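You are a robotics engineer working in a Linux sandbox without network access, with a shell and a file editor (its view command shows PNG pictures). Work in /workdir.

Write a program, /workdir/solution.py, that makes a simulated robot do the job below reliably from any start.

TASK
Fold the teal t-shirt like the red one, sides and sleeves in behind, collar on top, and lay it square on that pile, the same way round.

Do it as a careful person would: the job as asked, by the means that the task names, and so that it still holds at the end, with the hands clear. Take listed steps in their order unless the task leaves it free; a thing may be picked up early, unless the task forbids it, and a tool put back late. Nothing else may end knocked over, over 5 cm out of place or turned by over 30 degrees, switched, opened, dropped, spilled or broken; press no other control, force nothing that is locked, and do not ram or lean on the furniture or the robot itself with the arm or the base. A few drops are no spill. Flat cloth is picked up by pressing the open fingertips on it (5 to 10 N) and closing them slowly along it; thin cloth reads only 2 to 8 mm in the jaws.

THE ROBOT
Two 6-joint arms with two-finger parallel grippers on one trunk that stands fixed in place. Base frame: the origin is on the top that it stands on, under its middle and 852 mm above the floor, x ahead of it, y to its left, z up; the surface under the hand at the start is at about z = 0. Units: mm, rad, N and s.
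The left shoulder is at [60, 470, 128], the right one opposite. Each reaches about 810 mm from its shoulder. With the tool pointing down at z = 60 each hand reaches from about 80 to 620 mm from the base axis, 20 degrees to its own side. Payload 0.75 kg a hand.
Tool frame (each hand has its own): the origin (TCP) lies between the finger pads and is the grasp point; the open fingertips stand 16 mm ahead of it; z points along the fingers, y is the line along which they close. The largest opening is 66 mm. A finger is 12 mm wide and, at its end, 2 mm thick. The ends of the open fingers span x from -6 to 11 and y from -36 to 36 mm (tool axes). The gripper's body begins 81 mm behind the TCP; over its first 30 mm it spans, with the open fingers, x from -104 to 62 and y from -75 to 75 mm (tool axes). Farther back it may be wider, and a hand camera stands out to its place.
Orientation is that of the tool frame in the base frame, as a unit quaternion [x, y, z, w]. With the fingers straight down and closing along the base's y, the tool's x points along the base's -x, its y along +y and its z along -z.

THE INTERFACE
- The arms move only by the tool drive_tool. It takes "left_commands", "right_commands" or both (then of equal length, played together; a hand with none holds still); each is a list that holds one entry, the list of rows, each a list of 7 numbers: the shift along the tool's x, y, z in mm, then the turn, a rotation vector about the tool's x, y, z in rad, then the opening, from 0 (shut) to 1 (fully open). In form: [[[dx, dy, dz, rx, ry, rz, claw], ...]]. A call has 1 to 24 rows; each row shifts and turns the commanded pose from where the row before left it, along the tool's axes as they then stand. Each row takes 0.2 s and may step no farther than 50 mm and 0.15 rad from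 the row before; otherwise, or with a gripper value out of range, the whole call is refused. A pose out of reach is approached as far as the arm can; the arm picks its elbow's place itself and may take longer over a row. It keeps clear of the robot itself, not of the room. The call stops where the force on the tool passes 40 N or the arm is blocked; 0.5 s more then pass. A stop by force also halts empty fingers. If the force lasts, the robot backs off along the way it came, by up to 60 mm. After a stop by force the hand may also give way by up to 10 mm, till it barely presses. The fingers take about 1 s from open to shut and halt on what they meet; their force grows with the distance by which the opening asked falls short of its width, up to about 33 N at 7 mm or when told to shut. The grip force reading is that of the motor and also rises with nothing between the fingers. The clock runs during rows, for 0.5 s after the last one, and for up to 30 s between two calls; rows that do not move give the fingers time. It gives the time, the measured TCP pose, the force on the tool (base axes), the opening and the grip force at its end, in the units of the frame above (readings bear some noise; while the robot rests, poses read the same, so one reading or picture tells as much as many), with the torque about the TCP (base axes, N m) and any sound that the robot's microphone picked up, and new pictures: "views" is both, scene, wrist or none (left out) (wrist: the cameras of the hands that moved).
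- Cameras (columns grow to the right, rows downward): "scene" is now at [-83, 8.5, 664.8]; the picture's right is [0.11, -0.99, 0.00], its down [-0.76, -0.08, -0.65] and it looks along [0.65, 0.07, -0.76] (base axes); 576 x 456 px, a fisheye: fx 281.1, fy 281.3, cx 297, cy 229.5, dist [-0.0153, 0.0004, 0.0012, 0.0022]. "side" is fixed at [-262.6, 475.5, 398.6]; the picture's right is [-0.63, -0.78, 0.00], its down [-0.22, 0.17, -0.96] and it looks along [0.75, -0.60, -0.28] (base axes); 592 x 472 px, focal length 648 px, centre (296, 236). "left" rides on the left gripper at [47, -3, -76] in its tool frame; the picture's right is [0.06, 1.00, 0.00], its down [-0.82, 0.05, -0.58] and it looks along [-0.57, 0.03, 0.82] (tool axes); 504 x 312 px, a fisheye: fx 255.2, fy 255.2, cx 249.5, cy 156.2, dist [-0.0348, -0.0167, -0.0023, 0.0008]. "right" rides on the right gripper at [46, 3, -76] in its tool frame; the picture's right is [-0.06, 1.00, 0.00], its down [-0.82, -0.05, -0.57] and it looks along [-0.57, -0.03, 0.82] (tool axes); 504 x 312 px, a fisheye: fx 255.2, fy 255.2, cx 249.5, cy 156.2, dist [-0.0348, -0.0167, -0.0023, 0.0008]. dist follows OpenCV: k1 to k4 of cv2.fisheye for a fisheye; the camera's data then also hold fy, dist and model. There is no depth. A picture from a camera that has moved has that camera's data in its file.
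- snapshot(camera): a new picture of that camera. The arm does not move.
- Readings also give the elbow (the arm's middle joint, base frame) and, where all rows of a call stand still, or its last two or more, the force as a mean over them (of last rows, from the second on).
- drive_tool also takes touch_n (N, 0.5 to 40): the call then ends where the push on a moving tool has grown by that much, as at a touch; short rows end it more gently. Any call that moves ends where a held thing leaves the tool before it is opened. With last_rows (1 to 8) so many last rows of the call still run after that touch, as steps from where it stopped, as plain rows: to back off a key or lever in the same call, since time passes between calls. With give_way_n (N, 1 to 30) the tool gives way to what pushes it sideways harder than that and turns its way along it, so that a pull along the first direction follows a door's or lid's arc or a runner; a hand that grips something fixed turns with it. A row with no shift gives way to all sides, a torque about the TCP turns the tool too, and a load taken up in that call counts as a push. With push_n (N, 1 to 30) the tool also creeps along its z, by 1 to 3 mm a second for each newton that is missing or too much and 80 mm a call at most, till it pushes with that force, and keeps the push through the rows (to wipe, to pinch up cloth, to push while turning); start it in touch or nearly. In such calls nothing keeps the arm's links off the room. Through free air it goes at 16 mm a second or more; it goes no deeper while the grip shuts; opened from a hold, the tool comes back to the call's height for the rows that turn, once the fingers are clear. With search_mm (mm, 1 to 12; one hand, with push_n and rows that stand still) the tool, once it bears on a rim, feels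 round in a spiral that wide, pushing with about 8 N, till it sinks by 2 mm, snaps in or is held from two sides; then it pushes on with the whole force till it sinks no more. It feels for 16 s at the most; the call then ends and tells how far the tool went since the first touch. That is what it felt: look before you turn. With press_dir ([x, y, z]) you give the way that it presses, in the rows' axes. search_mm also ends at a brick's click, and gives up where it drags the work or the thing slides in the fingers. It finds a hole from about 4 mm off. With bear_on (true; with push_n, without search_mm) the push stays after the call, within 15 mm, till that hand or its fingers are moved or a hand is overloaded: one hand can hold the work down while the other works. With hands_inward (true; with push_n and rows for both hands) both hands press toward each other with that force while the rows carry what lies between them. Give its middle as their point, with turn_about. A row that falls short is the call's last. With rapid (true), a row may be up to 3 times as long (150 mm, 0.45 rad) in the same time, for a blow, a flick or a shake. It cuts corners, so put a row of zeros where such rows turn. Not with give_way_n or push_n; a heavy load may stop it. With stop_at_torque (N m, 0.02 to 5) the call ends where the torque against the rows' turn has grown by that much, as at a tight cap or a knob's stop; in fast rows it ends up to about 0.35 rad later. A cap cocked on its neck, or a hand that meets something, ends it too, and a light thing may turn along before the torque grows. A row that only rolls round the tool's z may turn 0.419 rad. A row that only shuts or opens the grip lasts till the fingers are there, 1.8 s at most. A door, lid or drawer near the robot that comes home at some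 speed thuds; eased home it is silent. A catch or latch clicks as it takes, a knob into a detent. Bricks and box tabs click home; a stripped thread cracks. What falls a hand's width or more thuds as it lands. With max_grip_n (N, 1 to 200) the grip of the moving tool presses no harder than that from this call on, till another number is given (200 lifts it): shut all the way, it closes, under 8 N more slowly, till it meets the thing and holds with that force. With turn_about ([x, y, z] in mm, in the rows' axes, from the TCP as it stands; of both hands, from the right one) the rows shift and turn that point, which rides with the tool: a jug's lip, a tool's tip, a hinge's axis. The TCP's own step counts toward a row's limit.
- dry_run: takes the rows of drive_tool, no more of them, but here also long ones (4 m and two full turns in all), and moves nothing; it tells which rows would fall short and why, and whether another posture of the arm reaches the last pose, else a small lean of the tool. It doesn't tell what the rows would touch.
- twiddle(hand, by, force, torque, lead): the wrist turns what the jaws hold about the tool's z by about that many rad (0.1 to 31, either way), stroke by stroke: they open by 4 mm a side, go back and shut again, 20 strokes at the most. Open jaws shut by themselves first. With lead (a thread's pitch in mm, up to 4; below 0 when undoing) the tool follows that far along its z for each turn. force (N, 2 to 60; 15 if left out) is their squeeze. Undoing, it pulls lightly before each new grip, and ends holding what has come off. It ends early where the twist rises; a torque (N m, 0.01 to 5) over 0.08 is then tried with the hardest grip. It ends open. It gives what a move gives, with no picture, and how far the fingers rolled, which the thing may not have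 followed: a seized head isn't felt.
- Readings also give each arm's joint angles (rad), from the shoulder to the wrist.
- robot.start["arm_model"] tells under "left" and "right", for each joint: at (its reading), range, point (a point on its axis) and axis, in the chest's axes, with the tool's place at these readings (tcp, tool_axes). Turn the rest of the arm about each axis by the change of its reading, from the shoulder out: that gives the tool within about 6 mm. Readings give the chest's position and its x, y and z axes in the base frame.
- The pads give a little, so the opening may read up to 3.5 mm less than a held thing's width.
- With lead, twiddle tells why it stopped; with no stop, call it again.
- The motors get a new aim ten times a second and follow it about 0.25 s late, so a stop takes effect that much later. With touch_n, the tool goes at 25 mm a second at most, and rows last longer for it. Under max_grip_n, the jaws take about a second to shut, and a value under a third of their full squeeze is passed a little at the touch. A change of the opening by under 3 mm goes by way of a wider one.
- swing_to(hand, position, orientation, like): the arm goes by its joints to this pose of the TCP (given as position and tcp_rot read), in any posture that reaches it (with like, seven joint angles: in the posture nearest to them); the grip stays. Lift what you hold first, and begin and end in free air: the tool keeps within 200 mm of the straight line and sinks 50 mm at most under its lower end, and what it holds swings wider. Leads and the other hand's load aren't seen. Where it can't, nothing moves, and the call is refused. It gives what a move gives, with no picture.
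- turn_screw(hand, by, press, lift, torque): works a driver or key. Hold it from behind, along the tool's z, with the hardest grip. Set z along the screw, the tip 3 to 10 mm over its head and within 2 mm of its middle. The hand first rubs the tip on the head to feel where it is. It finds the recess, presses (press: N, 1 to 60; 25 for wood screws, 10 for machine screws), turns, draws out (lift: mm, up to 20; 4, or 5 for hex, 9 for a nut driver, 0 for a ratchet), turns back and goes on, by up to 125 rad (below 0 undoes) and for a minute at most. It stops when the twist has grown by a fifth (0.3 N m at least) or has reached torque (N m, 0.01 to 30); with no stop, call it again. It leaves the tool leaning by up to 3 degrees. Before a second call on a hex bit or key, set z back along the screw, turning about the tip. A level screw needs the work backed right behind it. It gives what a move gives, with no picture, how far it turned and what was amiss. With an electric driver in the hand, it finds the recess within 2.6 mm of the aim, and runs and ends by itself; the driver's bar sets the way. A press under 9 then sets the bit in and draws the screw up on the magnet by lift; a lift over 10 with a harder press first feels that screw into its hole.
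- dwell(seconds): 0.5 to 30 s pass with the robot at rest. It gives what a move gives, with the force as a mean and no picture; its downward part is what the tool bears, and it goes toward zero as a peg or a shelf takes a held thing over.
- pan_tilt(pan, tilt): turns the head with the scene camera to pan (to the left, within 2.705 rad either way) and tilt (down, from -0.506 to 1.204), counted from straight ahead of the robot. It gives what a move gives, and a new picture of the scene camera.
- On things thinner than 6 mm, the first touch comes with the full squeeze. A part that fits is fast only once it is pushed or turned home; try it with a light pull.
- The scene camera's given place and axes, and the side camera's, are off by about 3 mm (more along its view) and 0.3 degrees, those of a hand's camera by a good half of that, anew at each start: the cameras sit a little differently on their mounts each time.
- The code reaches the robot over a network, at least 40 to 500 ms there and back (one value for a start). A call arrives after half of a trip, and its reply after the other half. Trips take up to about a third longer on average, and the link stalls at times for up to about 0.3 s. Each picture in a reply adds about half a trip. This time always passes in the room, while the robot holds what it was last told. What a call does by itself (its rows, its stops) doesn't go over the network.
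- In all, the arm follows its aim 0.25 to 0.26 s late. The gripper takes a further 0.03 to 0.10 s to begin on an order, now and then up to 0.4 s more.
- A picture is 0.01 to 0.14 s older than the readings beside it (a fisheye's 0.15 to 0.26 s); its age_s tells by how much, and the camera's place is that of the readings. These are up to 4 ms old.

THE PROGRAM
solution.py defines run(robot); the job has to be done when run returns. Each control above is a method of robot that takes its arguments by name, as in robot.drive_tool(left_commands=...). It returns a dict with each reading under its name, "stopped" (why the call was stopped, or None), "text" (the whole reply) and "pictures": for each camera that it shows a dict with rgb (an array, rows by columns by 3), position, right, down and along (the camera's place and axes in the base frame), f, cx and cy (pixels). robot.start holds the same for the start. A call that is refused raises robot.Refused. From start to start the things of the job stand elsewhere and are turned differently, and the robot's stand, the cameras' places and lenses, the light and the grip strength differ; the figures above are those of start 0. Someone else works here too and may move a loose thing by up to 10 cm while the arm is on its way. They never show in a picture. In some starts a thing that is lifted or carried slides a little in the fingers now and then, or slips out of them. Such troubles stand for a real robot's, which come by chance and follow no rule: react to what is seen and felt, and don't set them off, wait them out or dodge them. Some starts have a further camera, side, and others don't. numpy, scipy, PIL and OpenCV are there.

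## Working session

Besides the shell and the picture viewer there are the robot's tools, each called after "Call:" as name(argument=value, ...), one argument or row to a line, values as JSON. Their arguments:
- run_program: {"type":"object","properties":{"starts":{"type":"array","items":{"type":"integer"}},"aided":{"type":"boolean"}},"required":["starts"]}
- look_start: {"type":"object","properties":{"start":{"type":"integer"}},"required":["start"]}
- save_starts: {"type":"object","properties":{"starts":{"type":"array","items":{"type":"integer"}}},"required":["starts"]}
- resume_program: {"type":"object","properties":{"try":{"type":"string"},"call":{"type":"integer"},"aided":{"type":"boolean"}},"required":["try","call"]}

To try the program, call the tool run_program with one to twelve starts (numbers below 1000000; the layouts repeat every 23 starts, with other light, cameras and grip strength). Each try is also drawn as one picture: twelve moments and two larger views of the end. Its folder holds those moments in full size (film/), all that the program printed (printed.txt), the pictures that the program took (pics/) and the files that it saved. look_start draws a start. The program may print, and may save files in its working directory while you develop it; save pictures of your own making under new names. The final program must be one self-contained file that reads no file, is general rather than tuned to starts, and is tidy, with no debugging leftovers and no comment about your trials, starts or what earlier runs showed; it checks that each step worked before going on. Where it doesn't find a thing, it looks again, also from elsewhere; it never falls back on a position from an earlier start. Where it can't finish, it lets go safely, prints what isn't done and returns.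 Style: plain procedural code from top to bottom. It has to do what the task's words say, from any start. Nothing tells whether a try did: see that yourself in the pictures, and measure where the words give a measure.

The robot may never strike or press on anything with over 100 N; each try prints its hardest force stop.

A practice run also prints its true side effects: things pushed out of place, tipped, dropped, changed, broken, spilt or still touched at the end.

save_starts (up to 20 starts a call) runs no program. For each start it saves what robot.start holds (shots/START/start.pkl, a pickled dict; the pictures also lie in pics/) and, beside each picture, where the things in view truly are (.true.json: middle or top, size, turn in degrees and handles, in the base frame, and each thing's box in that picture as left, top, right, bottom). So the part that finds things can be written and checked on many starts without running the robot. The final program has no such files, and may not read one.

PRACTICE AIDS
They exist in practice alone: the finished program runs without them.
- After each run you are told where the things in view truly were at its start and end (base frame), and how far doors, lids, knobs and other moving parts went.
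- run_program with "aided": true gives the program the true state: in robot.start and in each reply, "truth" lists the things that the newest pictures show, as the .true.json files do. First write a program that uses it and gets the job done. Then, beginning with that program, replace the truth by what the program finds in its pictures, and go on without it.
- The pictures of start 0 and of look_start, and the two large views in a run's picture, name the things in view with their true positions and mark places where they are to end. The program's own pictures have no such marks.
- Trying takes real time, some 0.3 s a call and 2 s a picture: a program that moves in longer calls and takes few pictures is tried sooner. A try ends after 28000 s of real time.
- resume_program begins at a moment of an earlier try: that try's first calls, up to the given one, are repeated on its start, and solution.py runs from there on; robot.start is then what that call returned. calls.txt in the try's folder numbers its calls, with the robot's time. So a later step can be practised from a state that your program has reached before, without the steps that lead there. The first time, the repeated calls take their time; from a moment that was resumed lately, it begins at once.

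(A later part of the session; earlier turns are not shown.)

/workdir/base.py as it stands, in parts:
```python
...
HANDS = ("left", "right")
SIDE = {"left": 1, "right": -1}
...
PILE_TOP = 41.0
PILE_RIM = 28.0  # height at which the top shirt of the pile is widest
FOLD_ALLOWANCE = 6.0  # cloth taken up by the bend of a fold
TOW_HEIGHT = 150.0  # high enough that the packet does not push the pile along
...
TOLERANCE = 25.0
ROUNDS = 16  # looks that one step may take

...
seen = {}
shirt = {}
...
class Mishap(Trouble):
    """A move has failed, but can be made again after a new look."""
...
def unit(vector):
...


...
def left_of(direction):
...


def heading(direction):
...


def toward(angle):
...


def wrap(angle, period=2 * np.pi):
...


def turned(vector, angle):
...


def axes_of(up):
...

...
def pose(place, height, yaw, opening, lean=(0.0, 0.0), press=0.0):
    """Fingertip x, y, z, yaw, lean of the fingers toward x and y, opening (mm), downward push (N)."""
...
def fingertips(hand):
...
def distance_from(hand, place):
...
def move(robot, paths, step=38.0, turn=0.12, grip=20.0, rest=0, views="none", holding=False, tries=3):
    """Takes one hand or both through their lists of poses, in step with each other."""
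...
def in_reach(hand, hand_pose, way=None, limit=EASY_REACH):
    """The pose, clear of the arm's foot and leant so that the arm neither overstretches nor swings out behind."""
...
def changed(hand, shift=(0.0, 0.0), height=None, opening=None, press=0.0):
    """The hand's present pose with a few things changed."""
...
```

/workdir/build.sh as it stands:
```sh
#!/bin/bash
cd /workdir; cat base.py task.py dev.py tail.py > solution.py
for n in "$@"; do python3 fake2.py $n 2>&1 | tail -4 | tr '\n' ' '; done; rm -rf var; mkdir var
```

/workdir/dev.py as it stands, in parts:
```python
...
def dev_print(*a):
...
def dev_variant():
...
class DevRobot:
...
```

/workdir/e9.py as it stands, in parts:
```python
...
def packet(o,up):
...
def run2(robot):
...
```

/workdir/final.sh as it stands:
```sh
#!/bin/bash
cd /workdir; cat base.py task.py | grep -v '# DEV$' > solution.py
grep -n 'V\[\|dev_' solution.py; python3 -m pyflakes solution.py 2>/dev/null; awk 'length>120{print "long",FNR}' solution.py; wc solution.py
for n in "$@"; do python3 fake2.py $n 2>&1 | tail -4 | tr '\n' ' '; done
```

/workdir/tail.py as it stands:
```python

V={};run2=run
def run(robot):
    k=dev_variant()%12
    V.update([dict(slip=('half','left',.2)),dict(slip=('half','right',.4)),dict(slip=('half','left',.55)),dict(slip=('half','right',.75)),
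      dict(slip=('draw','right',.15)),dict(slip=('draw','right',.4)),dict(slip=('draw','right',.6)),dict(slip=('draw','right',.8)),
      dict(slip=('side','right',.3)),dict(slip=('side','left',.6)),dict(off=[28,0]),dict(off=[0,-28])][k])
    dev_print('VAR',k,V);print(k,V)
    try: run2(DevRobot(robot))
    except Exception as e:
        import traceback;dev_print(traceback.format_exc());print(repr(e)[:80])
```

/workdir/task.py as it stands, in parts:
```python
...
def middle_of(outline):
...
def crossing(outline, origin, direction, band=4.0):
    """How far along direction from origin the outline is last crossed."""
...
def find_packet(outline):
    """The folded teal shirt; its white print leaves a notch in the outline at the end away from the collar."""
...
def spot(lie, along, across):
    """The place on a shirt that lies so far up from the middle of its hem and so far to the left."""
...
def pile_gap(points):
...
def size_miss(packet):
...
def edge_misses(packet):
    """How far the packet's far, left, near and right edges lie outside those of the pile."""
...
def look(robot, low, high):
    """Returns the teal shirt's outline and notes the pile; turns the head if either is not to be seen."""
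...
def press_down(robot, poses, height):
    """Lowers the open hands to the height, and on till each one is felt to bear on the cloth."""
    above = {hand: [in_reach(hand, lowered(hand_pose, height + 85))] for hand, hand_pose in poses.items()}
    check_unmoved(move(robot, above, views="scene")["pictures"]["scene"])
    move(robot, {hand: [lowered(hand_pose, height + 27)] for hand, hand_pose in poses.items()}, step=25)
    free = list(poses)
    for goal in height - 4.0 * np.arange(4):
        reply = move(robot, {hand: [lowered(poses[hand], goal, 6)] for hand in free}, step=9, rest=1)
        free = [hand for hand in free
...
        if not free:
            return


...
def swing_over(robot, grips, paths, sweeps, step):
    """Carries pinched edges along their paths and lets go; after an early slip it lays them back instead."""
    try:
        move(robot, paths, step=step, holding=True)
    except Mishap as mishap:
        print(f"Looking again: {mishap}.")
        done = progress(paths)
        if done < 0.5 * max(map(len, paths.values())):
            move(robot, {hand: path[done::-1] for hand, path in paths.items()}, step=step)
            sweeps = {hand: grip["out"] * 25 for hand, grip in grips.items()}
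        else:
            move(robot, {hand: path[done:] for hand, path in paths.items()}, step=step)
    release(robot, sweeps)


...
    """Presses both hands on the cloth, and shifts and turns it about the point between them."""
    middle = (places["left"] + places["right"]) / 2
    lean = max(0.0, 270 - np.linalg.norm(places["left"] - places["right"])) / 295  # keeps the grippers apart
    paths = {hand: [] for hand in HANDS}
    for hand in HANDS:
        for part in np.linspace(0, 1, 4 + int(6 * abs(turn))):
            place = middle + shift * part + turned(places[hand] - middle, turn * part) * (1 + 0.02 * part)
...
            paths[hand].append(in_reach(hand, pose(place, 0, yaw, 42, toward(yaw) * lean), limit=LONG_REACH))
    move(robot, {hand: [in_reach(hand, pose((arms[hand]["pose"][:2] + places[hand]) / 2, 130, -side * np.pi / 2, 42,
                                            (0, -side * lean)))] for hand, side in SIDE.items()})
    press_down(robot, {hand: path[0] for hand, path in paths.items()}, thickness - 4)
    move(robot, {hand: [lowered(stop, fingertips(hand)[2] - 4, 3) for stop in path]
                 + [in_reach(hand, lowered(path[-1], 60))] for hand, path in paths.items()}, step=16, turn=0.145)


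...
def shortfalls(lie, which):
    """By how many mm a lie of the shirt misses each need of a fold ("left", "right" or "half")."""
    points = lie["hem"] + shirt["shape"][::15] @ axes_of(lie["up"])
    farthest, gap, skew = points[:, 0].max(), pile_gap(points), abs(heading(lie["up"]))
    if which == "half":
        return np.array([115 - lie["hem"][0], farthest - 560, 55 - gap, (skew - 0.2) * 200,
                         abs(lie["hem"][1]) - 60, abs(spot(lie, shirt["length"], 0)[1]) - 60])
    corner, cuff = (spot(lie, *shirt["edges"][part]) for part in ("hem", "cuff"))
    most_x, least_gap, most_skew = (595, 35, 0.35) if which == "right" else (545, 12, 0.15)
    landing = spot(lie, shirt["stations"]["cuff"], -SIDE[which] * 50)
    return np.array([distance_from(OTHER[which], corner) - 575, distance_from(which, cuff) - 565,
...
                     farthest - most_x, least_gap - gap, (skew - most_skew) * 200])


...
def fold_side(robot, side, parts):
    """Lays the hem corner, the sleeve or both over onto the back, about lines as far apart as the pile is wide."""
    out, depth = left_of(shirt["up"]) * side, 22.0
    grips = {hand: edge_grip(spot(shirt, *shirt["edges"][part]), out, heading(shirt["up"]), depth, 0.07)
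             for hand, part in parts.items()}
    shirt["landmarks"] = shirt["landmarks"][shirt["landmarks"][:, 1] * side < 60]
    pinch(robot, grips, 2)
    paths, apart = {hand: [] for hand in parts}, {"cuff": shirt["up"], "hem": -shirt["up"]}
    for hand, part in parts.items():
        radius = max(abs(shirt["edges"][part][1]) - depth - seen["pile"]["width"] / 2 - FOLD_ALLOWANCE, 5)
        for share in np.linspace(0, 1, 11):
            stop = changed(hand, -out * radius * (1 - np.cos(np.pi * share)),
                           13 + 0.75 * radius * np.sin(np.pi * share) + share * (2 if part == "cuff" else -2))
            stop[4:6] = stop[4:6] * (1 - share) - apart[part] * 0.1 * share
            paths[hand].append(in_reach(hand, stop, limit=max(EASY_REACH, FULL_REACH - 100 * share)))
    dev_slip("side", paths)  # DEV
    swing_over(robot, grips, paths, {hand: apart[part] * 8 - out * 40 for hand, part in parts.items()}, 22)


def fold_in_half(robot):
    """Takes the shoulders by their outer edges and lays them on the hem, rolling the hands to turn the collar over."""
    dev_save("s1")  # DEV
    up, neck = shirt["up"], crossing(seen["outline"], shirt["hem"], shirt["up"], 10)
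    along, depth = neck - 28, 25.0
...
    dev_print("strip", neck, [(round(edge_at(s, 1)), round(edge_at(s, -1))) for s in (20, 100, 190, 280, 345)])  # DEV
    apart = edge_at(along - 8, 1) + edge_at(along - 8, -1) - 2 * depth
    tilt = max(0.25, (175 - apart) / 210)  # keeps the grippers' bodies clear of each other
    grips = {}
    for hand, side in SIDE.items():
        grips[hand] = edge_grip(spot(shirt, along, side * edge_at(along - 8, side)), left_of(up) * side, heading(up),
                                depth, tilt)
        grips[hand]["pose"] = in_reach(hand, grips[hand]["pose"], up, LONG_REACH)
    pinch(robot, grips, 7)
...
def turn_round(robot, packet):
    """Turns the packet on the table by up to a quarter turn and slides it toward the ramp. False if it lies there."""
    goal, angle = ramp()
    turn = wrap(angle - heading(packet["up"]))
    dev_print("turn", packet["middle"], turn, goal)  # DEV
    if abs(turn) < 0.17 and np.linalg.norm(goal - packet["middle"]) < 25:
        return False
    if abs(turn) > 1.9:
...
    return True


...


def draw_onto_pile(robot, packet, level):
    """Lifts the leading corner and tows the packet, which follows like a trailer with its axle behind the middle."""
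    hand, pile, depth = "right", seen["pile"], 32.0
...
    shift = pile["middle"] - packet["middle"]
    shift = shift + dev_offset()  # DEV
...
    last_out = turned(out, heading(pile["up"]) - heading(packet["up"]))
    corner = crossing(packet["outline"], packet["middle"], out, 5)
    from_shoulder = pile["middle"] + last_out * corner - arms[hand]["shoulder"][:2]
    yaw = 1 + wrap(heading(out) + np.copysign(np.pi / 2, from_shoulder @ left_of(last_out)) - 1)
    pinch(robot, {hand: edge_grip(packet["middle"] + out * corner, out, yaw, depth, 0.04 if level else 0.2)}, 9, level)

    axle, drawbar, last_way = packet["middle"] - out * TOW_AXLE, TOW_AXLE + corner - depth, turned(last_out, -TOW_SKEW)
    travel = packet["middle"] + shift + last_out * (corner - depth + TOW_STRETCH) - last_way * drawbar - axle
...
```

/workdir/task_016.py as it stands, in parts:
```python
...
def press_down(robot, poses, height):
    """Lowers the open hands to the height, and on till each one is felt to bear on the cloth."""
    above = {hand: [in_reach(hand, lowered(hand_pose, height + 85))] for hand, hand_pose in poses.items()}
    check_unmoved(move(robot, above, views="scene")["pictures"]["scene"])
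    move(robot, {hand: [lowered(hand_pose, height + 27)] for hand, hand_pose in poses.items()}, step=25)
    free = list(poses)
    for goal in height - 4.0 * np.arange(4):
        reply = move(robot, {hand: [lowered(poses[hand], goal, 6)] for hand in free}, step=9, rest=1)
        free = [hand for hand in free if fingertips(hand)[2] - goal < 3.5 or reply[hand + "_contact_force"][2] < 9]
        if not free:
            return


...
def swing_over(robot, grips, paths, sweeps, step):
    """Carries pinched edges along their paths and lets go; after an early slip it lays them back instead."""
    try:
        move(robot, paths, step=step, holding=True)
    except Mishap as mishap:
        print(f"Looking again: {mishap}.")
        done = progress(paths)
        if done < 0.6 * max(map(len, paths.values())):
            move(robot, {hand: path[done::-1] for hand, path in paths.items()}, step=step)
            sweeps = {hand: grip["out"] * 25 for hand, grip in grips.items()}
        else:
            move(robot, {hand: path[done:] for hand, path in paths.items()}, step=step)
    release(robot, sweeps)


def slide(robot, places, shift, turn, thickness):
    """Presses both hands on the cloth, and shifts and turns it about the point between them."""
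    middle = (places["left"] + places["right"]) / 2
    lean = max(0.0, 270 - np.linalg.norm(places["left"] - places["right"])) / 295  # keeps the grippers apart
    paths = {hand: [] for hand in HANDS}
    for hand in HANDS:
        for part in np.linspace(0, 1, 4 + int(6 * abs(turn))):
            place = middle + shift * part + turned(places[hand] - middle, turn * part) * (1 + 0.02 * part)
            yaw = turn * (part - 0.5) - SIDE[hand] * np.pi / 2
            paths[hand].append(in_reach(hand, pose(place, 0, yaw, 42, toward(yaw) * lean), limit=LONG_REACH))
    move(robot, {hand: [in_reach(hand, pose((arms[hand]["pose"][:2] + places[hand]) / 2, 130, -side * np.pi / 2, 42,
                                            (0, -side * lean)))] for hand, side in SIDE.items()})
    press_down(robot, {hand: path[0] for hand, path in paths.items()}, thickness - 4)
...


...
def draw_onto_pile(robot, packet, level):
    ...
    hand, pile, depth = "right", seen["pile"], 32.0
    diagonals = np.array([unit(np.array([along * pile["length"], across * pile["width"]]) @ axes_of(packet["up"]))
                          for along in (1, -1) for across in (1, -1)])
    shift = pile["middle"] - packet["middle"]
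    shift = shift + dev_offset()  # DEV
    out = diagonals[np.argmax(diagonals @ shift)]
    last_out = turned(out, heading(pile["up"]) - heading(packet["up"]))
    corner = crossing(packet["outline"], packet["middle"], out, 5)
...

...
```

```bash
cd /workdir && cmp task.py task_016.py && python3 - <<'E'
s=open('task.py').read()
def rep(a,b):
    global s
    assert s.count(a)==1,(a,s.count(a))
    s=s.replace(a,b)
rep('''        free = [hand for hand in free if fingertips(hand)[2] - goal < 3.5 or reply[hand + "_contact_force"][2] < 9]
''','''        free = [hand for hand in free
                if reply[hand + "_contact_force"][2] < (9 if fingertips(hand)[2] - goal > 3.5 else 19)]
''')
rep("if done < 0.6 * max(","if done < 0.5 * max(")
rep('''def slide(robot, places, shift, turn, thickness):
''','''def slide(robot, places, shift, turn, thickness, twist=0.0):
''')
rep("yaw = turn * (part - 0.5) - SIDE[hand] * np.pi / 2","yaw = twist + turn * (part - 0.5) - SIDE[hand] * np.pi / 2")
rep('''                     distance_from(which, landing) - 740,
                     120 - corner[0], 115 - lie["hem"][0], farthest - most_x, least_gap - gap, (skew - most_skew) * 200])
''','''                     distance_from(which, landing) - 740, 120 - corner[0], 115 - lie["hem"][0],
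                     farthest - most_x, least_gap - gap, (skew - most_skew) * 200])
''')
rep('''    along, depth = neck - 28, 25.0
''','''    along, depth = neck - 28, 25.0
    if min(crossing(seen["outline"], spot(shirt, 0, side * 50), up) for side in (1, -1)) < shirt["length"] - 45:
        raise Mishap("the shoulders do not lie flat")
''')
i=s.index('    if abs(turn) > 1.9:');j=s.index('def draw_onto_pile')
print(s[i:j])
s=s[:i]+'''    if abs(turn) > 1.9:
        turn, goal = np.copysign(np.pi / 2, turn), np.array([330.0, max(packet["middle"][1], goal[1], 20)])
    line = (np.pi - turn * 1.05) / 2
    slant = wrap(line - heading(left_of(packet["up"])), np.pi)
    twist = np.clip(slant, -0.6, 0.6) - slant  # keeps the fingers off the collar
    between = -15 * packet["up"]
    slide(robot, {hand: packet["middle"] + between + SIDE[hand] * 68 * toward(line + twist) for hand in HANDS},
          goal + turned(between, turn) - packet["middle"] - between, turn * 1.05, 12, twist)
    return True


def pull_clear(robot, outline):
    """Draws a packet that leans on the pile back onto the table, by the side that faces away."""
    hand, middle = "right", middle_of(outline)
    away = unit(middle - seen["pile"]["middle"])
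    place = middle + away * (crossing(outline, middle, away) - 45)
    press_down(robot, {hand: in_reach(hand, pose(place, 0, 1.0, 30))}, 8)
    move(robot, {hand: [in_reach(hand, changed(hand, away * 130, fingertips(hand)[2] - 4, press=3)),
                        in_reach(hand, changed(hand, away * 130, 60))]}, step=16)


'''+s[j:]
rep('''    diagonals = np.array([unit(np.array([along * pile["length"], across * pile["width"]]) @ axes_of(packet["up"]))
                          for along in (1, -1) for across in (1, -1)])
''','''    holds = [(1, 1), (1, -1), (-1, 1), (-1, -1)] + ([(-1, 0), (0, 1), (0, -1)] if level else [])
    ways = np.array([unit(hold) for hold in np.multiply(holds, [pile["length"], pile["width"]])]) @ axes_of(packet["up"])
''')
rep("out = diagonals[np.argmax(diagonals @ shift)]","out = ways[np.argmax(ways @ shift)]")
open('task.py','w').write(s)
E
sed -n '/^def stack/,/^def let_go/p' task.py; grep -v TRUTH runs/017_start119/log.txt | sed -n '/INJECTED/,$p' | cut -c1-200;  grep -v TRUTH runs/017_start121/log.txt | sed -n '/INJECTED/,$p' | cut -c1-200; grep -h '^strip' runs/01[357]_*/log.txt | cut -c1-10 | sort | uniq -c | tr '\n' ' '
```

```text
    if abs(turn) > 1.9:
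        turn, goal = turn / 2, np.array([330.0, max(packet["middle"][1], goal[1], 20)])
    slide(robot, {hand: packet["middle"] + 68 * toward((SIDE[hand] * np.pi - turn * 1.05) / 2) for hand in HANDS},
          goal - packet["middle"], turn * 1.05, 12)
    return True



def stack(robot):
    """Makes the next move that brings the packet square onto the pile."""
    outline = look(robot, 8, 23)
    if pile_gap(outline) > -25:
        packet = find_packet(outline)
        if not turn_round(robot, packet):
            dev_save("s3", pk=packet)  # DEV
            draw_onto_pile(robot, packet, 0.0)
        return False
    packet = find_packet(look(robot, PILE_TOP + 8, PILE_TOP + 25))
    pile = seen["pile"]
    dev_save("s4" if "s4" not in V else "s5", pk=packet, pile=pile); V["s4"] = 1; dev_snap(robot, "side", "right")  # DEV
    dev_print("misses", edge_misses(packet), packet["middle"] - pile["middle"], wrap(heading(packet["up"]) - heading(pile["up"])), packet["width"], packet["length"])  # DEV
    if np.abs(edge_misses(packet)).max() > 20 and np.linalg.norm(packet["middle"] - pile["middle"]) > 14:
        draw_onto_pile(robot, packet, PILE_TOP)
        return False
    if max(np.abs(edge_misses(packet)).max(), size_miss(packet)) > TOLERANCE or packet["up"] @ pile["up"] < 0.96:
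        raise Trouble("it lies on the pile, but does not match its edges")
    return True


def let_go(robot):
INJECTED SLIP right [12]
189 stack/draw_onto_pile | r [ 349 -443  117] e[ 17 157  64] F[-1  1 -8] w0.0 injected
Trouble the cloth has slipped out of the fingers
191 look/park | l [320 410 230] e[-3 -1  0] F[ 5 -1  0] w40.3 | r [ 320 -410  230] e[2 2 6] F[12  3  5] w39.4 
turn [ 377.66 -254.07] -0.3509524531230004 [ 367.32 -101.78]
194 turn_round/slide | l [343 111 130] e[-2  3  4] F[-7  8  0] w41.2 | r [ 355 -365  130] e[-3 -1  8] F[1 0 7] w41.5 
196 slide/press_down | l [ 365 -187   93] e[0 1 1] F[-11  22  -1] w41.2 | r [ 390 -321   93] e[-7 -4  5] F[-12  -3  -1] w41.5 
unmoved 0.7071067811865532 [0. 0.]
198 slide/press_down | l [ 365 -187   35] e[ 0  1 -1] F[-14  26   0] w41.2 | r [ 390 -321   35] e[ 0 -1 10] F[ 2 -1  7] w41.5 
199 slide/press_down | l [ 365 -187    8] e[-1  2  3] F[-4  8  0] w41.2 | r [ 390 -321    8] e[ 2 -1 31] F[-5 -2  4] w40.9 stopped in row 5 (right hand): the force on the tool passed its limit at 53 N
201 press_down/move | l [ 365 -187    8] e[-1  3  2] F[-5 10  0] w41.2 | r [ 390 -321    8] e[ 4  0 30] F[6 0 5] w39.7 stopped in row 6 (right hand): the force on the tool passed its limit at 47 N (th
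202 move/move | l [ 365 -187    8] e[-2  2  4] F[-2  2  0] w41.2 | r [ 390 -321    8] e[ 4  0 30] F[-6 -3  6] w39.7 stopped in row 6 (right hand): the force on the tool passed its limit at 56 N (the r
Trouble an arm is held up (stopped in row 6 (right hand): the force on the tool passed its limit at 56 N (the readings are from after the stop); the commanded pose is now the measured one)
207 give_up/park | l [320 410 230] e[-3 -2 -4] F[ 2 -1 -8] w40.0 | r [ 320 -410  230] e[ 0  0 -8] F[ 2 -1 -8] w40.0 
INJECTED SLIP right [16]
192 stack/draw_onto_pile | r [ 262 -368  116] e[18 92 66] F[ 1  3 -8] w0.0 injected
Trouble the cloth has slipped out of the fingers
194 look/park | l [320 410 230] e[ 2 -1 -1] F[ 5 -1  1] w40.7 | r [ 320 -410  230] e[0 0 3] F[-5  0 -8] w40.5 
196 look/park | l [320 410 230] e[ 2 -1 -1] F[ 4 -1 -2] w40.7 | r [ 320 -410  230] e[ 1 -2  3] F[ 2 -2  3] w40.5 
SAVED s4 at 195.7
misses [ 43.52  75.26 -59.92 -60.57] [ 3.83 87.13] 0.06420027779624782 187.98419567169466 167.52178490887383
199 pinch/press_down | r [ 259 -342  131] e[ 5 -2  6] F[5 2 4] w43.5 
unmoved 1.0 [0. 0.]
201 pinch/press_down | r [ 259 -342   73] e[5 0 7] F[0 0 7] w43.5 
203 pinch/press_down | r [ 259 -342   46] e[ 4 -1  6] F[ 2  0 11] w43.5 
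206 draw_onto_pile/pinch | r [ 261 -322   46] e[ 2 -6  5] F[-6 -9  9] w7.4 
207 draw_onto_pile/pinch | r [ 261 -322   55] e[ 3 -6  2] F[-1 -1 -7] w7.1 
211 stack/draw_onto_pile | r [ 237 -412   54] e[5 1 7] F[1 0 6] w6.9 
214 draw_onto_pile/release | r [ 236 -422  114] e[ 0 -2  1] F[-1  0 -8] w23.9 
217 look/park | l [320 410 230] e[1 0 0] F[3 0 0] w40.7 | r [ 320 -410  230] e[-2 -1  4] F[-9 -1 -8] w40.2 
219 look/park | l [320 410 230] e[1 0 0] F[3 0 0] w40.7 | r [ 320 -410  230] e[-1 -1  5] F[-9 -2 -7] w40.2 
SAVED s5 at 218.9
misses [ 5.42 17.24  2.31 -2.92] [-4.35  9.89] -0.05612774717920299 189.36891566195635 188.0417236656824
      1 strip 341.       2 strip 342.       4 strip 346.       1 strip 348.       1 strip 349.       2 strip 350.       3 strip 372.       2 strip 373.       2 strip 374.       1 strip 375.       5 strip 376.       3 strip 377.       4 strip 378.       3 strip 379.       1 strip 380.       9 strip 381.       2 strip 382.       2 strip 383. 
```

```bash
cd /workdir && python3 - <<'E'
s=open('task.py').read()
def rep(a,b):
    global s
    assert s.count(a)==1,(a,s.count(a))
    s=s.replace(a,b)
rep('''    if pile_gap(outline) > -25:
        packet = find_packet(outline)
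''','''    distance = np.linalg.norm(middle_of(outline) - seen["pile"]["middle"])
    if distance > 200 and pile_gap(outline) > -25:
        packet = find_packet(outline)
''')
rep('''        return False
    packet = find_packet(look(robot, PILE_TOP + 8, PILE_TOP + 25))
''','''        return False
    if distance > 120:
        pull_clear(robot, outline)
        return False
    packet = find_packet(look(robot, PILE_TOP + 8, PILE_TOP + 25))
''')
rep('''    if np.abs(edge_misses(packet)).max() > 20 and np.linalg.norm(packet["middle"] - pile["middle"]) > 14:
        draw_onto_pile(robot, packet, PILE_TOP)
        return False
    if max(np.abs(edge_misses(packet)).max(), size_miss(packet)) > TOLERANCE or packet["up"] @ pile["up"] < 0.96:
''','''    miss, tugs = np.abs(edge_misses(packet)).max(), shirt.get("tugs", 0)
    if miss > TOLERANCE - 3 and np.linalg.norm(packet["middle"] - pile["middle"]) > 14 and tugs < MOST_TUGS:
        shirt["tugs"] = tugs + 1
        draw_onto_pile(robot, packet, PILE_TOP)
        return False
    if max(miss, size_miss(packet)) > TOLERANCE or packet["up"] @ pile["up"] < 0.96:
''')
rep('''    ways = np.array([unit(hold) for hold in np.multiply(holds, [pile["length"], pile["width"]])]) @ axes_of(packet["up"])
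''','''    ways = [unit([along * pile["length"], across * pile["width"]]) for along, across in holds] @ axes_of(packet["up"])
''')
open('task.py','w').write(s)
s=open('base.py').read()
rep("ROUNDS = 16 ","MOST_TUGS = 3  # to set the packet right on the pile\nROUNDS = 16 ")
open('base.py','w').write(s)
E
./final.sh; for n in $(seq 0 22); do (python3 fake2.py $n 1 2>&1 | tail -3 | tr '\n' ' '; echo) ; done
```

```text
  921  5364 43876 solution.py
Done: the teal shirt lies folded on the pile. time 199 0 hand:look/park=20 wall:fold_in_half/pinch/press_down=21 wall:fold_in_half/pinch=21 pole:fold_in_half/swing_over=22 wall:fold_in_half/swing_over=9 pole:fold_in_half/swing_over/release=23 hand:turn_round/slide=21 
Done: the teal shirt lies folded on the pile. time 218 1 hand:look/park=21 pole:fold_side/pinch/press_down=15 pole:fold_side/pinch=15 pole:fold_side/swing_over=16 wall:fold_in_half/pinch/press_down=18 wall:fold_in_half/pinch=18 wall:fold_in_half/swing_over=18 hand:turn_round/slide=22 
Done: the teal shirt lies folded on the pile. time 214 2 wall:fold_in_half/swing_over=13 hand:turn_round/slide/press_down=25 
Done: the teal shirt lies folded on the pile. time 216 3 hand:look/park=23 wall:fold_in_half/swing_over=20 
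Done: the teal shirt lies folded on the pile. time 212 4 hand:<module>/calibrate=21 wall:fold_in_half/pinch/press_down=12 wall:fold_in_half/pinch=12 pole:fold_in_half/swing_over=23 wall:fold_in_half/swing_over=9 pole:fold_in_half/swing_over/release=23 hand:turn_round/slide/press_down=24 
Done: the teal shirt lies folded on the pile. time 194 5 pole:fold_in_half/swing_over=23 wall:fold_in_half/swing_over=10 pole:fold_in_half/swing_over/release=23 hand:turn_round/slide/press_down=23 
Done: the teal shirt lies folded on the pile. time 194 6 wall:fold_in_half/pinch/press_down=19 wall:fold_in_half/pinch=19 pole:fold_in_half/swing_over=22 wall:fold_in_half/swing_over=9 pole:fold_in_half/swing_over/release=23 hand:turn_round/slide/press_down=23 
Done: the teal shirt lies folded on the pile. time 215 7 wall:fold_in_half/swing_over=12 hand:turn_round/slide/press_down=24 
Done: the teal shirt lies folded on the pile. time 231 8 hand:look/park=25 pole:fold_in_half/swing_over=24 wall:fold_in_half/swing_over=9 pole:fold_in_half/swing_over/release=24 
Done: the teal shirt lies folded on the pile. time 216 9 wall:fold_in_half/swing_over=18 
Done: the teal shirt lies folded on the pile. time 232 10 hand:look/park=23 wall:fold_in_half/pinch/press_down=24 wall:fold_in_half/pinch=24 wall:fold_in_half/swing_over=20 hand:turn_round/slide=24 
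Done: the teal shirt lies folded on the pile. time 233 11 hand:look/park=24 wall:fold_in_half/pinch/press_down=24 wall:fold_in_half/pinch=24 wall:fold_in_half/swing_over=13 
Done: the teal shirt lies folded on the pile. time 233 12 hand:look/park=19 wall:fold_in_half/swing_over=17 
Done: the teal shirt lies folded on the pile. time 230 13 hand:make_room/slide=25 hand:make_room/slide/press_down=25 wall:fold_in_half/pinch/press_down=14 wall:fold_in_half/pinch=14 wall:fold_in_half/swing_over=15 hand:turn_round/slide/press_down=25 
Done: the teal shirt lies folded on the pile. time 233 14 hand:look/park=25 wall:fold_in_half/swing_over=14 
Done: the teal shirt lies folded on the pile. time 234 15 wall:fold_in_half/pinch/press_down=24 wall:fold_in_half/pinch=24 wall:fold_in_half/swing_over=14 
Done: the teal shirt lies folded on the pile. time 213 16 pole:fold_in_half/swing_over=23 wall:fold_in_half/swing_over=10 pole:fold_in_half/swing_over/release=23 hand:turn_round/slide/press_down=24 
Done: the teal shirt lies folded on the pile. time 214 17 wall:fold_in_half/swing_over=10 hand:turn_round/slide/press_down=24 
Done: the teal shirt lies folded on the pile. time 198 18 pole:fold_in_half/swing_over=23 wall:fold_in_half/swing_over=9 pole:fold_in_half/swing_over/release=23 hand:turn_round/slide/press_down=23 
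Done: the teal shirt lies folded on the pile. time 214 19 wall:fold_in_half/swing_over=18 
Done: the teal shirt lies folded on the pile. time 212 20 wall:fold_in_half/swing_over=11 hand:turn_round/slide/press_down=24 
Done: the teal shirt lies folded on the pile. time 231 21 hand:look/park=25 wall:fold_in_half/swing_over=19 
Done: the teal shirt lies folded on the pile. time 212 22 wall:fold_in_half/pinch/press_down=24 wall:fold_in_half/pinch=24 wall:fold_in_half/swing_over=19 hand:turn_round/slide/press_down=22 
```

```bash
cd /workdir && python3 - <<'E'
s=open('task.py').read()
def rep(a,b):
    global s
    assert s.count(a)==1,(a,s.count(a))
    s=s.replace(a,b)
rep("/ 2 - FOLD_ALLOWANCE, 5)","/ 2 - FOLD_ALLOWANCE[part], 5)")
open('task.py','w').write(s)
s=open('base.py').read()
rep("FOLD_ALLOWANCE = 6.0 ",'FOLD_ALLOWANCE = {"cuff": 6.0, "hem": 4.0} ')
open('base.py','w').write(s)
open('tail.py','w').write('''
V={};run2=run
def run(robot):
    k=dev_variant()%12
    V.update([dict(off=[28,0]),dict(off=[0,-32]),dict(off=[0,28]),dict(off=[-28,0]),dict(off=[25,25]),dict(off=[30,-5]),dict(off=[0,32]),dict(off=[-20,-25]),
      dict(slip=('draw','right',.3)),dict(slip=('draw','right',.4)),dict(slip=('draw','right',.5)),dict(slip=('half','left',.55))][k])
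    dev_print('VAR',k,V);print(k,V)
    try: run2(DevRobot(robot))
    except Exception as e:
        import traceback;dev_print(traceback.format_exc());print(repr(e)[:80])
''')
E
./build.sh; python3 -m py_compile solution.py && echo ok
```

```text
ok
```

Call:
run_program(
  starts=[127,128,129,130,131,132,133,134,135,136,137,118],
  aided=true,
)

```text
start 127: the program ran to its end; ended at 300 s after 109 calls; force stops 0; side effects: none; picture: runs/024_start127/film.png
truly, at the start (base frame, mm): teal t-shirt middle [260.0, 110.0, 2.0], its own corners (two of the hem, then the upper outer ends) [[76.0, -67.0, 2.0], [37.0, 232.0, 3.0], [330.0, 351.0, 3.0], [390.0, -105.0, 3.0]], the middle of its top edge [438.0, 133.0, 2.0], 100% lying open; folded red t-shirt middle [159.0, -245.0, 30.0], turned -100.0 degrees; folded blue t-shirt middle [162.0, -253.0, 10.0], turned -102.0 degrees
truly, at the end (base frame, mm): teal t-shirt middle [352.0, -99.0, 19.0], its own corners (two of the hem, then the upper outer ends) [[423.0, -101.0, 10.0], [403.0, -164.0, 10.0], [331.0, -111.0, 18.0], [368.0, -126.0, 11.0]], the middle of its top edge [425.0, -133.0, 5.0], 24% lying open; folded red t-shirt middle [159.0, -245.0, 30.0], turned -100.0 degrees; folded blue t-shirt middle [162.0, -253.0, 10.0], turned -102.0 degrees
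9 {'slip': ('draw', 'right', 0.4)}
Looking again: the cloth has slipped out of the fingers.
Looking again: the front of the shirt does not show on top.
Looking again: the front of the shirt does not show on top.
Looking again: the front of the shirt does not show on top.
Looking again: the front of the shirt does not show on top.
Looking again: the front of the shirt does not show on top.
Looking again: the front of the shirt does not show on top.
Looking again: the front of the shirt does not show on top.
Looking again: the front of the shirt does not show on top.
Looking again: the front of the shirt does not show on top.
Looking again: the front of the shirt does not show on top.
Looking again: the front of the shirt does not show on top.
Looking again: the front of the shirt does not show on top.
Not done: the teal shirt does not lie neatly on the pile (it has not come right after several goes).

start 128: the program ran to its end; ended at 236 s after 100 calls; force stops 0; side effects: none; picture: runs/024_start128/film.png
truly, at the start (base frame, mm): teal t-shirt middle [414.0, 93.0, 2.0], its own corners (two of the hem, then the upper outer ends) [[195.0, -37.0, 2.0], [225.0, 263.0, 3.0], [537.0, 312.0, 3.0], [492.0, -147.0, 3.0]], the middle of its top edge [593.0, 75.0, 2.0], 100% lying open; folded red t-shirt middle [169.0, -253.0, 30.0], turned -86.0 degrees; folded blue t-shirt middle [176.0, -259.0, 10.0], turned -89.0 degrees
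truly, at the end (base frame, mm): teal t-shirt middle [171.0, -256.0, 53.0], its own corners (two of the hem, then the upper outer ends) [[258.0, -224.0, 50.0], [257.0, -289.0, 50.0], [169.0, -242.0, 46.0], [181.0, -284.0, 52.0]], the middle of its top edge [268.0, -259.0, 45.0], 28% lying open; folded red t-shirt middle [169.0, -253.0, 30.0], turned -86.0 degrees; folded blue t-shirt middle [176.0, -259.0, 10.0], turned -89.0 degrees
10 {'slip': ('draw', 'right', 0.5)}
Looking again: the cloth has slipped out of the fingers.
Done: the teal shirt lies folded on the pile.

start 129: the program ran to its end; ended at 232 s after 90 calls; force stops 0; side effects: none; picture: runs/024_start129/film.png
truly, at the start (base frame, mm): teal t-shirt middle [309.0, 66.0, 2.0], its own corners (two of the hem, then the upper outer ends) [[118.0, -102.0, 2.0], [91.0, 198.0, 3.0], [389.0, 305.0, 3.0], [430.0, -154.0, 3.0]], the middle of its top edge [488.0, 82.0, 2.0], 100% lying open; folded red t-shirt middle [135.0, -236.0, 30.0], turned -93.0 degrees; folded blue t-shirt middle [140.0, -243.0, 10.0], turned -96.0 degrees
truly, at the end (base frame, mm): teal t-shirt middle [139.0, -232.0, 55.0], its own corners (two of the hem, then the upper outer ends) [[241.0, -224.0, 56.0], [245.0, -274.0, 46.0], [95.0, -215.0, 47.0], [133.0, -259.0, 59.0]], the middle of its top edge [221.0, -246.0, 47.0], 27% lying open; folded red t-shirt middle [135.0, -236.0, 30.0], turned -93.0 degrees; folded blue t-shirt middle [140.0, -243.0, 10.0], turned -96.0 degrees
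11 {'slip': ('half', 'left', 0.55)}
Looking again: the cloth has slipped out of the fingers.
Done: the teal shirt lies folded on the pile.

start 130: the program ran to its end; ended at 283 s after 121 calls; force stops 0; side effects: none; picture: runs/024_start130/film.png
truly, at the start (base frame, mm): teal t-shirt middle [388.0, 86.0, 2.0], its own corners (two of the hem, then the upper outer ends) [[209.0, -95.0, 2.0], [162.0, 203.0, 3.0], [452.0, 329.0, 3.0], [523.0, -126.0, 3.0]], the middle of its top edge [566.0, 114.0, 2.0], 100% lying open; folded red t-shirt middle [195.0, -242.0, 30.0], turned -106.0 degrees; folded blue t-shirt middle [196.0, -251.0, 10.0], turned -109.0 degrees
truly, at the end (base frame, mm): teal t-shirt middle [170.0, -244.0, 53.0], its own corners (two of the hem, then the upper outer ends) [[257.0, -211.0, 51.0], [243.0, -271.0, 51.0], [177.0, -219.0, 46.0], [191.0, -279.0, 54.0]], the middle of its top edge [264.0, -290.0, 48.0], 29% lying open; folded red t-shirt middle [195.0, -242.0, 30.0], turned -106.0 degrees; folded blue t-shirt middle [196.0, -251.0, 10.0], turned -109.0 degrees
3 {'off': [-28, 0]}
Looking again: the front of the shirt does not show on top.
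Looking again: the front of the shirt does not show on top.
Looking again: the front of the shirt does not show on top.
Looking again: the front of the shirt does not show on top.
Looking again: the front of the shirt does not show on top.
Looking again: the front of the shirt does not show on top.
Looking again: the front of the shirt does not show on top.
Looking again: the front of the shirt does not show on top.
Looking again: the front of the shirt does not show on top.
Looking again: the front of the shirt does not show on top.
Looking again: the front of the shirt does not show on top.
Not done: the teal shirt does not lie neatly on the pile (it has not come right after several goes).

start 131: the program ran to its end; ended at 254 s after 95 calls; force stops 0; side effects: none; picture: runs/024_start131/film.png
truly, at the start (base frame, mm): teal t-shirt middle [405.0, -3.0, 2.0], its own corners (two of the hem, then the upper outer ends) [[199.0, -152.0, 2.0], [201.0, 149.0, 3.0], [508.0, 227.0, 3.0], [504.0, -234.0, 3.0]], the middle of its top edge [585.0, -4.0, 2.0], 100% lying open; folded red t-shirt middle [372.0, -355.0, 30.0], turned -54.0 degrees; folded blue t-shirt middle [378.0, -361.0, 10.0], turned -57.0 degrees
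truly, at the end (base frame, mm): teal t-shirt middle [366.0, -358.0, 52.0], its own corners (two of the hem, then the upper outer ends) [[405.0, -257.0, 51.0], [464.0, -350.0, 50.0], [364.0, -368.0, 46.0], [359.0, -353.0, 48.0]], the middle of its top edge [450.0, -309.0, 47.0], 32% lying open; folded red t-shirt middle [372.0, -355.0, 30.0], turned -54.0 degrees; folded blue t-shirt middle [378.0, -361.0, 10.0], turned -57.0 degrees
6 {'off': [0, 32]}
Not done: the teal shirt does not lie neatly on the pile (it lies on the pile, but does not match its edges).

start 132: the program ran to its end; ended at 195 s after 73 calls; force stops 0; side effects: none; picture: runs/024_start132/film.png
truly, at the start (base frame, mm): teal t-shirt middle [321.0, 111.0, 2.0], its own corners (two of the hem, then the upper outer ends) [[91.0, 2.0, 2.0], [148.0, 298.0, 3.0], [464.0, 318.0, 3.0], [376.0, -134.0, 3.0]], the middle of its top edge [498.0, 77.0, 2.0], 100% lying open; folded red t-shirt middle [359.0, -322.0, 30.0], turned -71.0 degrees; folded blue t-shirt middle [367.0, -322.0, 10.0], turned -73.0 degrees
truly, at the end (base frame, mm): teal t-shirt middle [342.0, -350.0, 53.0], its own corners (two of the hem, then the upper outer ends) [[415.0, -287.0, 56.0], [438.0, -340.0, 51.0], [325.0, -348.0, 45.0], [332.0, -357.0, 53.0]], the middle of its top edge [428.0, -313.0, 48.0], 28% lying open; folded red t-shirt middle [359.0, -322.0, 30.0], turned -71.0 degrees; folded blue t-shirt middle [367.0, -322.0, 10.0], turned -73.0 degrees
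7 {'off': [-20, -25]}
Done: the teal shirt lies folded on the pile.

start 133: the program ran to its end; ended at 231 s after 86 calls; force stops 0; side effects: none; picture: runs/024_start133/film.png
truly, at the start (base frame, mm): teal t-shirt middle [341.0, 74.0, 2.0], its own corners (two of the hem, then the upper outer ends) [[124.0, -60.0, 2.0], [149.0, 240.0, 3.0], [460.0, 295.0, 3.0], [423.0, -164.0, 3.0]], the middle of its top edge [520.0, 59.0, 2.0], 100% lying open; folded red t-shirt middle [256.0, -281.0, 30.0], turned -80.0 degrees; folded blue t-shirt middle [264.0, -283.0, 10.0], turned -83.0 degrees
truly, at the end (base frame, mm): teal t-shirt middle [252.0, -278.0, 53.0], its own corners (two of the hem, then the upper outer ends) [[331.0, -226.0, 50.0], [340.0, -289.0, 54.0], [242.0, -277.0, 46.0], [280.0, -295.0, 53.0]], the middle of its top edge [349.0, -265.0, 47.0], 29% lying open; folded red t-shirt middle [256.0, -281.0, 30.0], turned -80.0 degrees; folded blue t-shirt middle [264.0, -283.0, 10.0], turned -83.0 degrees
8 {'slip': ('draw', 'right', 0.3)}
Looking again: the cloth has slipped out of the fingers.
Done: the teal shirt lies folded on the pile.

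start 134: the program ran to its end; ended at 276 s after 115 calls; force stops 0; side effects: none; picture: runs/024_start134/film.png
truly, at the start (base frame, mm): teal t-shirt middle [346.0, 108.0, 2.0], its own corners (two of the hem, then the upper outer ends) [[125.0, -19.0, 2.0], [159.0, 281.0, 3.0], [472.0, 326.0, 3.0], [421.0, -132.0, 3.0]], the middle of its top edge [525.0, 89.0, 2.0], 100% lying open; folded red t-shirt middle [204.0, -285.0, 30.0], turned -112.0 degrees; folded blue t-shirt middle [203.0, -294.0, 10.0], turned -115.0 degrees
truly, at the end (base frame, mm): teal t-shirt middle [209.0, -270.0, 52.0], its own corners (two of the hem, then the upper outer ends) [[320.0, -252.0, 45.0], [290.0, -331.0, 54.0], [203.0, -281.0, 50.0], [239.0, -270.0, 46.0]], the middle of its top edge [276.0, -331.0, 54.0], 31% lying open; folded red t-shirt middle [204.0, -284.0, 30.0], turned -112.0 degrees; folded blue t-shirt middle [203.0, -294.0, 10.0], turned -115.0 degrees
2 {'off': [0, 28]}
Not done: the teal shirt does not lie neatly on the pile (it lies on the pile, but does not match its edges).

start 135: the program ran to its end; ended at 253 s after 89 calls; force stops 0; side effects: none; picture: runs/024_start135/film.png
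truly, at the start (base frame, mm): teal t-shirt middle [282.0, 57.0, 2.0], its own corners (two of the hem, then the upper outer ends) [[95.0, -117.0, 2.0], [61.0, 183.0, 3.0], [356.0, 297.0, 3.0], [409.0, -161.0, 3.0]], the middle of its top edge [461.0, 77.0, 2.0], 100% lying open; folded red t-shirt middle [272.0, -400.0, 30.0], turned -101.0 degrees; folded blue t-shirt middle [275.0, -408.0, 10.0], turned -103.0 degrees
truly, at the end (base frame, mm): teal t-shirt middle [274.0, -416.0, 52.0], its own corners (two of the hem, then the upper outer ends) [[379.0, -395.0, 51.0], [353.0, -473.0, 50.0], [270.0, -403.0, 46.0], [300.0, -434.0, 52.0]], the middle of its top edge [362.0, -447.0, 47.0], 29% lying open; folded red t-shirt middle [272.0, -400.0, 30.0], turned -101.0 degrees; folded blue t-shirt middle [275.0, -408.0, 10.0], turned -103.0 degrees
5 {'off': [30, -5]}
Done: the teal shirt lies folded on the pile.

start 136: the program ran to its end; ended at 277 s after 99 calls; force stops 0; side effects: none; picture: runs/024_start136/film.png
truly, at the start (base frame, mm): teal t-shirt middle [281.0, 56.0, 2.0], its own corners (two of the hem, then the upper outer ends) [[76.0, -94.0, 2.0], [76.0, 207.0, 3.0], [382.0, 286.0, 3.0], [382.0, -174.0, 3.0]], the middle of its top edge [461.0, 56.0, 2.0], 100% lying open; folded red t-shirt middle [118.0, -238.0, 30.0], turned -99.0 degrees; folded blue t-shirt middle [122.0, -245.0, 10.0], turned -102.0 degrees
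truly, at the end (base frame, mm): teal t-shirt middle [113.0, -233.0, 53.0], its own corners (two of the hem, then the upper outer ends) [[212.0, -213.0, 51.0], [195.0, -271.0, 51.0], [90.0, -246.0, 58.0], [122.0, -273.0, 62.0]], the middle of its top edge [207.0, -251.0, 47.0], 28% lying open; folded red t-shirt middle [119.0, -238.0, 30.0], turned -99.0 degrees; folded blue t-shirt middle [122.0, -245.0, 10.0], turned -102.0 degrees
4 {'off': [25, 25]}
Done: the teal shirt lies folded on the pile.

start 137: the program ran to its end; ended at 235 s after 85 calls; force stops 0; side effects: none; picture: runs/024_start137/film.png
truly, at the start (base frame, mm): teal t-shirt middle [353.0, 91.0, 2.0], its own corners (two of the hem, then the upper outer ends) [[145.0, -56.0, 2.0], [151.0, 245.0, 3.0], [458.0, 319.0, 3.0], [450.0, -141.0, 3.0]], the middle of its top edge [533.0, 87.0, 2.0], 100% lying open; folded red t-shirt middle [253.0, -286.0, 30.0], turned -60.0 degrees; folded blue t-shirt middle [260.0, -289.0, 10.0], turned -63.0 degrees
truly, at the end (base frame, mm): teal t-shirt middle [258.0, -292.0, 53.0], its own corners (two of the hem, then the upper outer ends) [[322.0, -214.0, 47.0], [350.0, -274.0, 50.0], [240.0, -297.0, 45.0], [275.0, -301.0, 51.0]], the middle of its top edge [341.0, -251.0, 48.0], 27% lying open; folded red t-shirt middle [253.0, -286.0, 30.0], turned -60.0 degrees; folded blue t-shirt middle [260.0, -289.0, 10.0], turned -63.0 degrees
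0 {'off': [28, 0]}
Done: the teal shirt lies folded on the pile.

start 118: the program ran to its end; ended at 249 s after 84 calls; force stops 0; side effects: none; picture: runs/024_start118/film.png
truly, at the start (base frame, mm): teal t-shirt middle [319.0, 105.0, 2.0], its own corners (two of the hem, then the upper outer ends) [[100.0, -25.0, 2.0], [130.0, 275.0, 3.0], [442.0, 324.0, 3.0], [397.0, -135.0, 3.0]], the middle of its top edge [498.0, 87.0, 2.0], 100% lying open; folded red t-shirt middle [286.0, -288.0, 30.0], turned -113.0 degrees; folded blue t-shirt middle [285.0, -297.0, 10.0], turned -116.0 degrees
truly, at the end (base frame, mm): teal t-shirt middle [287.0, -304.0, 54.0], its own corners (two of the hem, then the upper outer ends) [[386.0, -319.0, 52.0], [352.0, -378.0, 48.0], [282.0, -289.0, 45.0], [279.0, -351.0, 63.0]], the middle of its top edge [372.0, -338.0, 55.0], 27% lying open; folded red t-shirt middle [286.0, -288.0, 30.0], turned -113.0 degrees; folded blue t-shirt middle [285.0, -297.0, 10.0], turned -116.0 degrees
1 {'off': [0, -32]}
Done: the teal shirt lies folded on the pile.
```

```bash
cd /workdir && cp solution_016.py solution.py; for d in runs/024_*; do echo $d $(grep VAR $d/log.txt); grep '^misses' $d/log.txt | awk '{print "   ",$0}' | sed -E 's/([0-9]+\.[0-9]{2})[0-9]+/\1/g'; done; python3 stages.py 024 s3,s4,s5
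```

```text
runs/024_start118 VAR 1 {'off': [0, -32]}
    misses [  5.96 -37.51 -15.44  32.01] [ -2.9  -36.72] -0.04 165.18 170.87
    misses [ 16.53 -11.57 -14.7   16.61] [  9.   -19.18] -0.11 169.15 174.76
runs/024_start127 VAR 9 {'slip': ('draw', 'right', 0.4)}
runs/024_start128 VAR 10 {'slip': ('draw', 'right', 0.5)}
    misses [ 45.18  71.08 -76.43 -71.48] [56.88 78.93] 0.00 162.17 144.80
    misses [ 17.7   20.85 -24.92  -5.3 ] [19.1  14.18] -0.09 176.33 170.01
    misses [ 8.23  6.12 -9.33 11.64] [ 8.09 -3.36] -0.10 178.54 171.88
runs/024_start129 VAR 11 {'slip': ('half', 'left', 0.55)}
    misses [  8.85   4.4  -10.55  -2.96] [12.18  3.4 ] -0.06 165.15 175.77
runs/024_start130 VAR 3 {'off': [-28, 0]}
    misses [-30.15  15.28  36.38  -6.65] [-26.8   16.46] 0.07 173.42 184.32
    misses [-22.15  16.11  20.33  10.73] [-20.14   6.67] -0.00 189.37 179.26
runs/024_start131 VAR 6 {'off': [0, 32]}
    misses [  5.58  58.6    4.98 -24.44] [-24.51  32.53] 0.07 210.89 186.19
    misses [ 2.12 21.21 -0.7  16.77] [-1.43  3.67] -0.02 216.41 182.47
runs/024_start132 VAR 7 {'off': [-20, -25]}
    misses [-21.17 -16.91  21.4   13.63] [-12.33 -23.13] 0.06 168.27 180.22
runs/024_start133 VAR 8 {'slip': ('draw', 'right', 0.3)}
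    misses [ 6.58 11.06 -2.19  3.77] [3.62 6.31] -0.01 182.72 188.69
runs/024_start134 VAR 2 {'off': [0, 28]}
    misses [  3.29  47.01   3.34 -36.35] [16.51 36.26] 0.09 174.90 174.23
    misses [-1.13 34.89 -7.26  5.22] [ 9.18 13.68] -0.03 197.81 172.28
    misses [-0.72 34.89 -6.55 11.18] [ 8.58 11.31] -0.04 202.28 173.21
    misses [-2.67 34.67 -6.24 14.12] [6.91 9.64] -0.04 204.37 171.49
runs/024_start135 VAR 5 {'off': [30, -5]}
    misses [ 17.35  -2.99 -40.85  13.59] [ 27.91 -12.88] 0.01 181.08 159.02
    misses [ 7.63 -9.55 -4.22 19.97] [  4.88 -13.76] -0.10 177.88 175.53
runs/024_start136 VAR 4 {'off': [25, 25]}
    misses [ 16.79  26.91 -23.4  -19.15] [25.29 22.2 ] 0.01 172.87 171.85
    misses [ 2.9   8.5  -1.62  2.67] [3.28 6.2 ] -0.02 176.86 182.53
runs/024_start137 VAR 0 {'off': [28, 0]}
    misses [ 22.85  -0.87 -33.25   3.38] [26.17 11.81] -0.01 177.06 172.68
    misses [ 9.57 -9.07 -5.53  7.  ] [11.31 -2.52] -0.04 170.06 183.61
```

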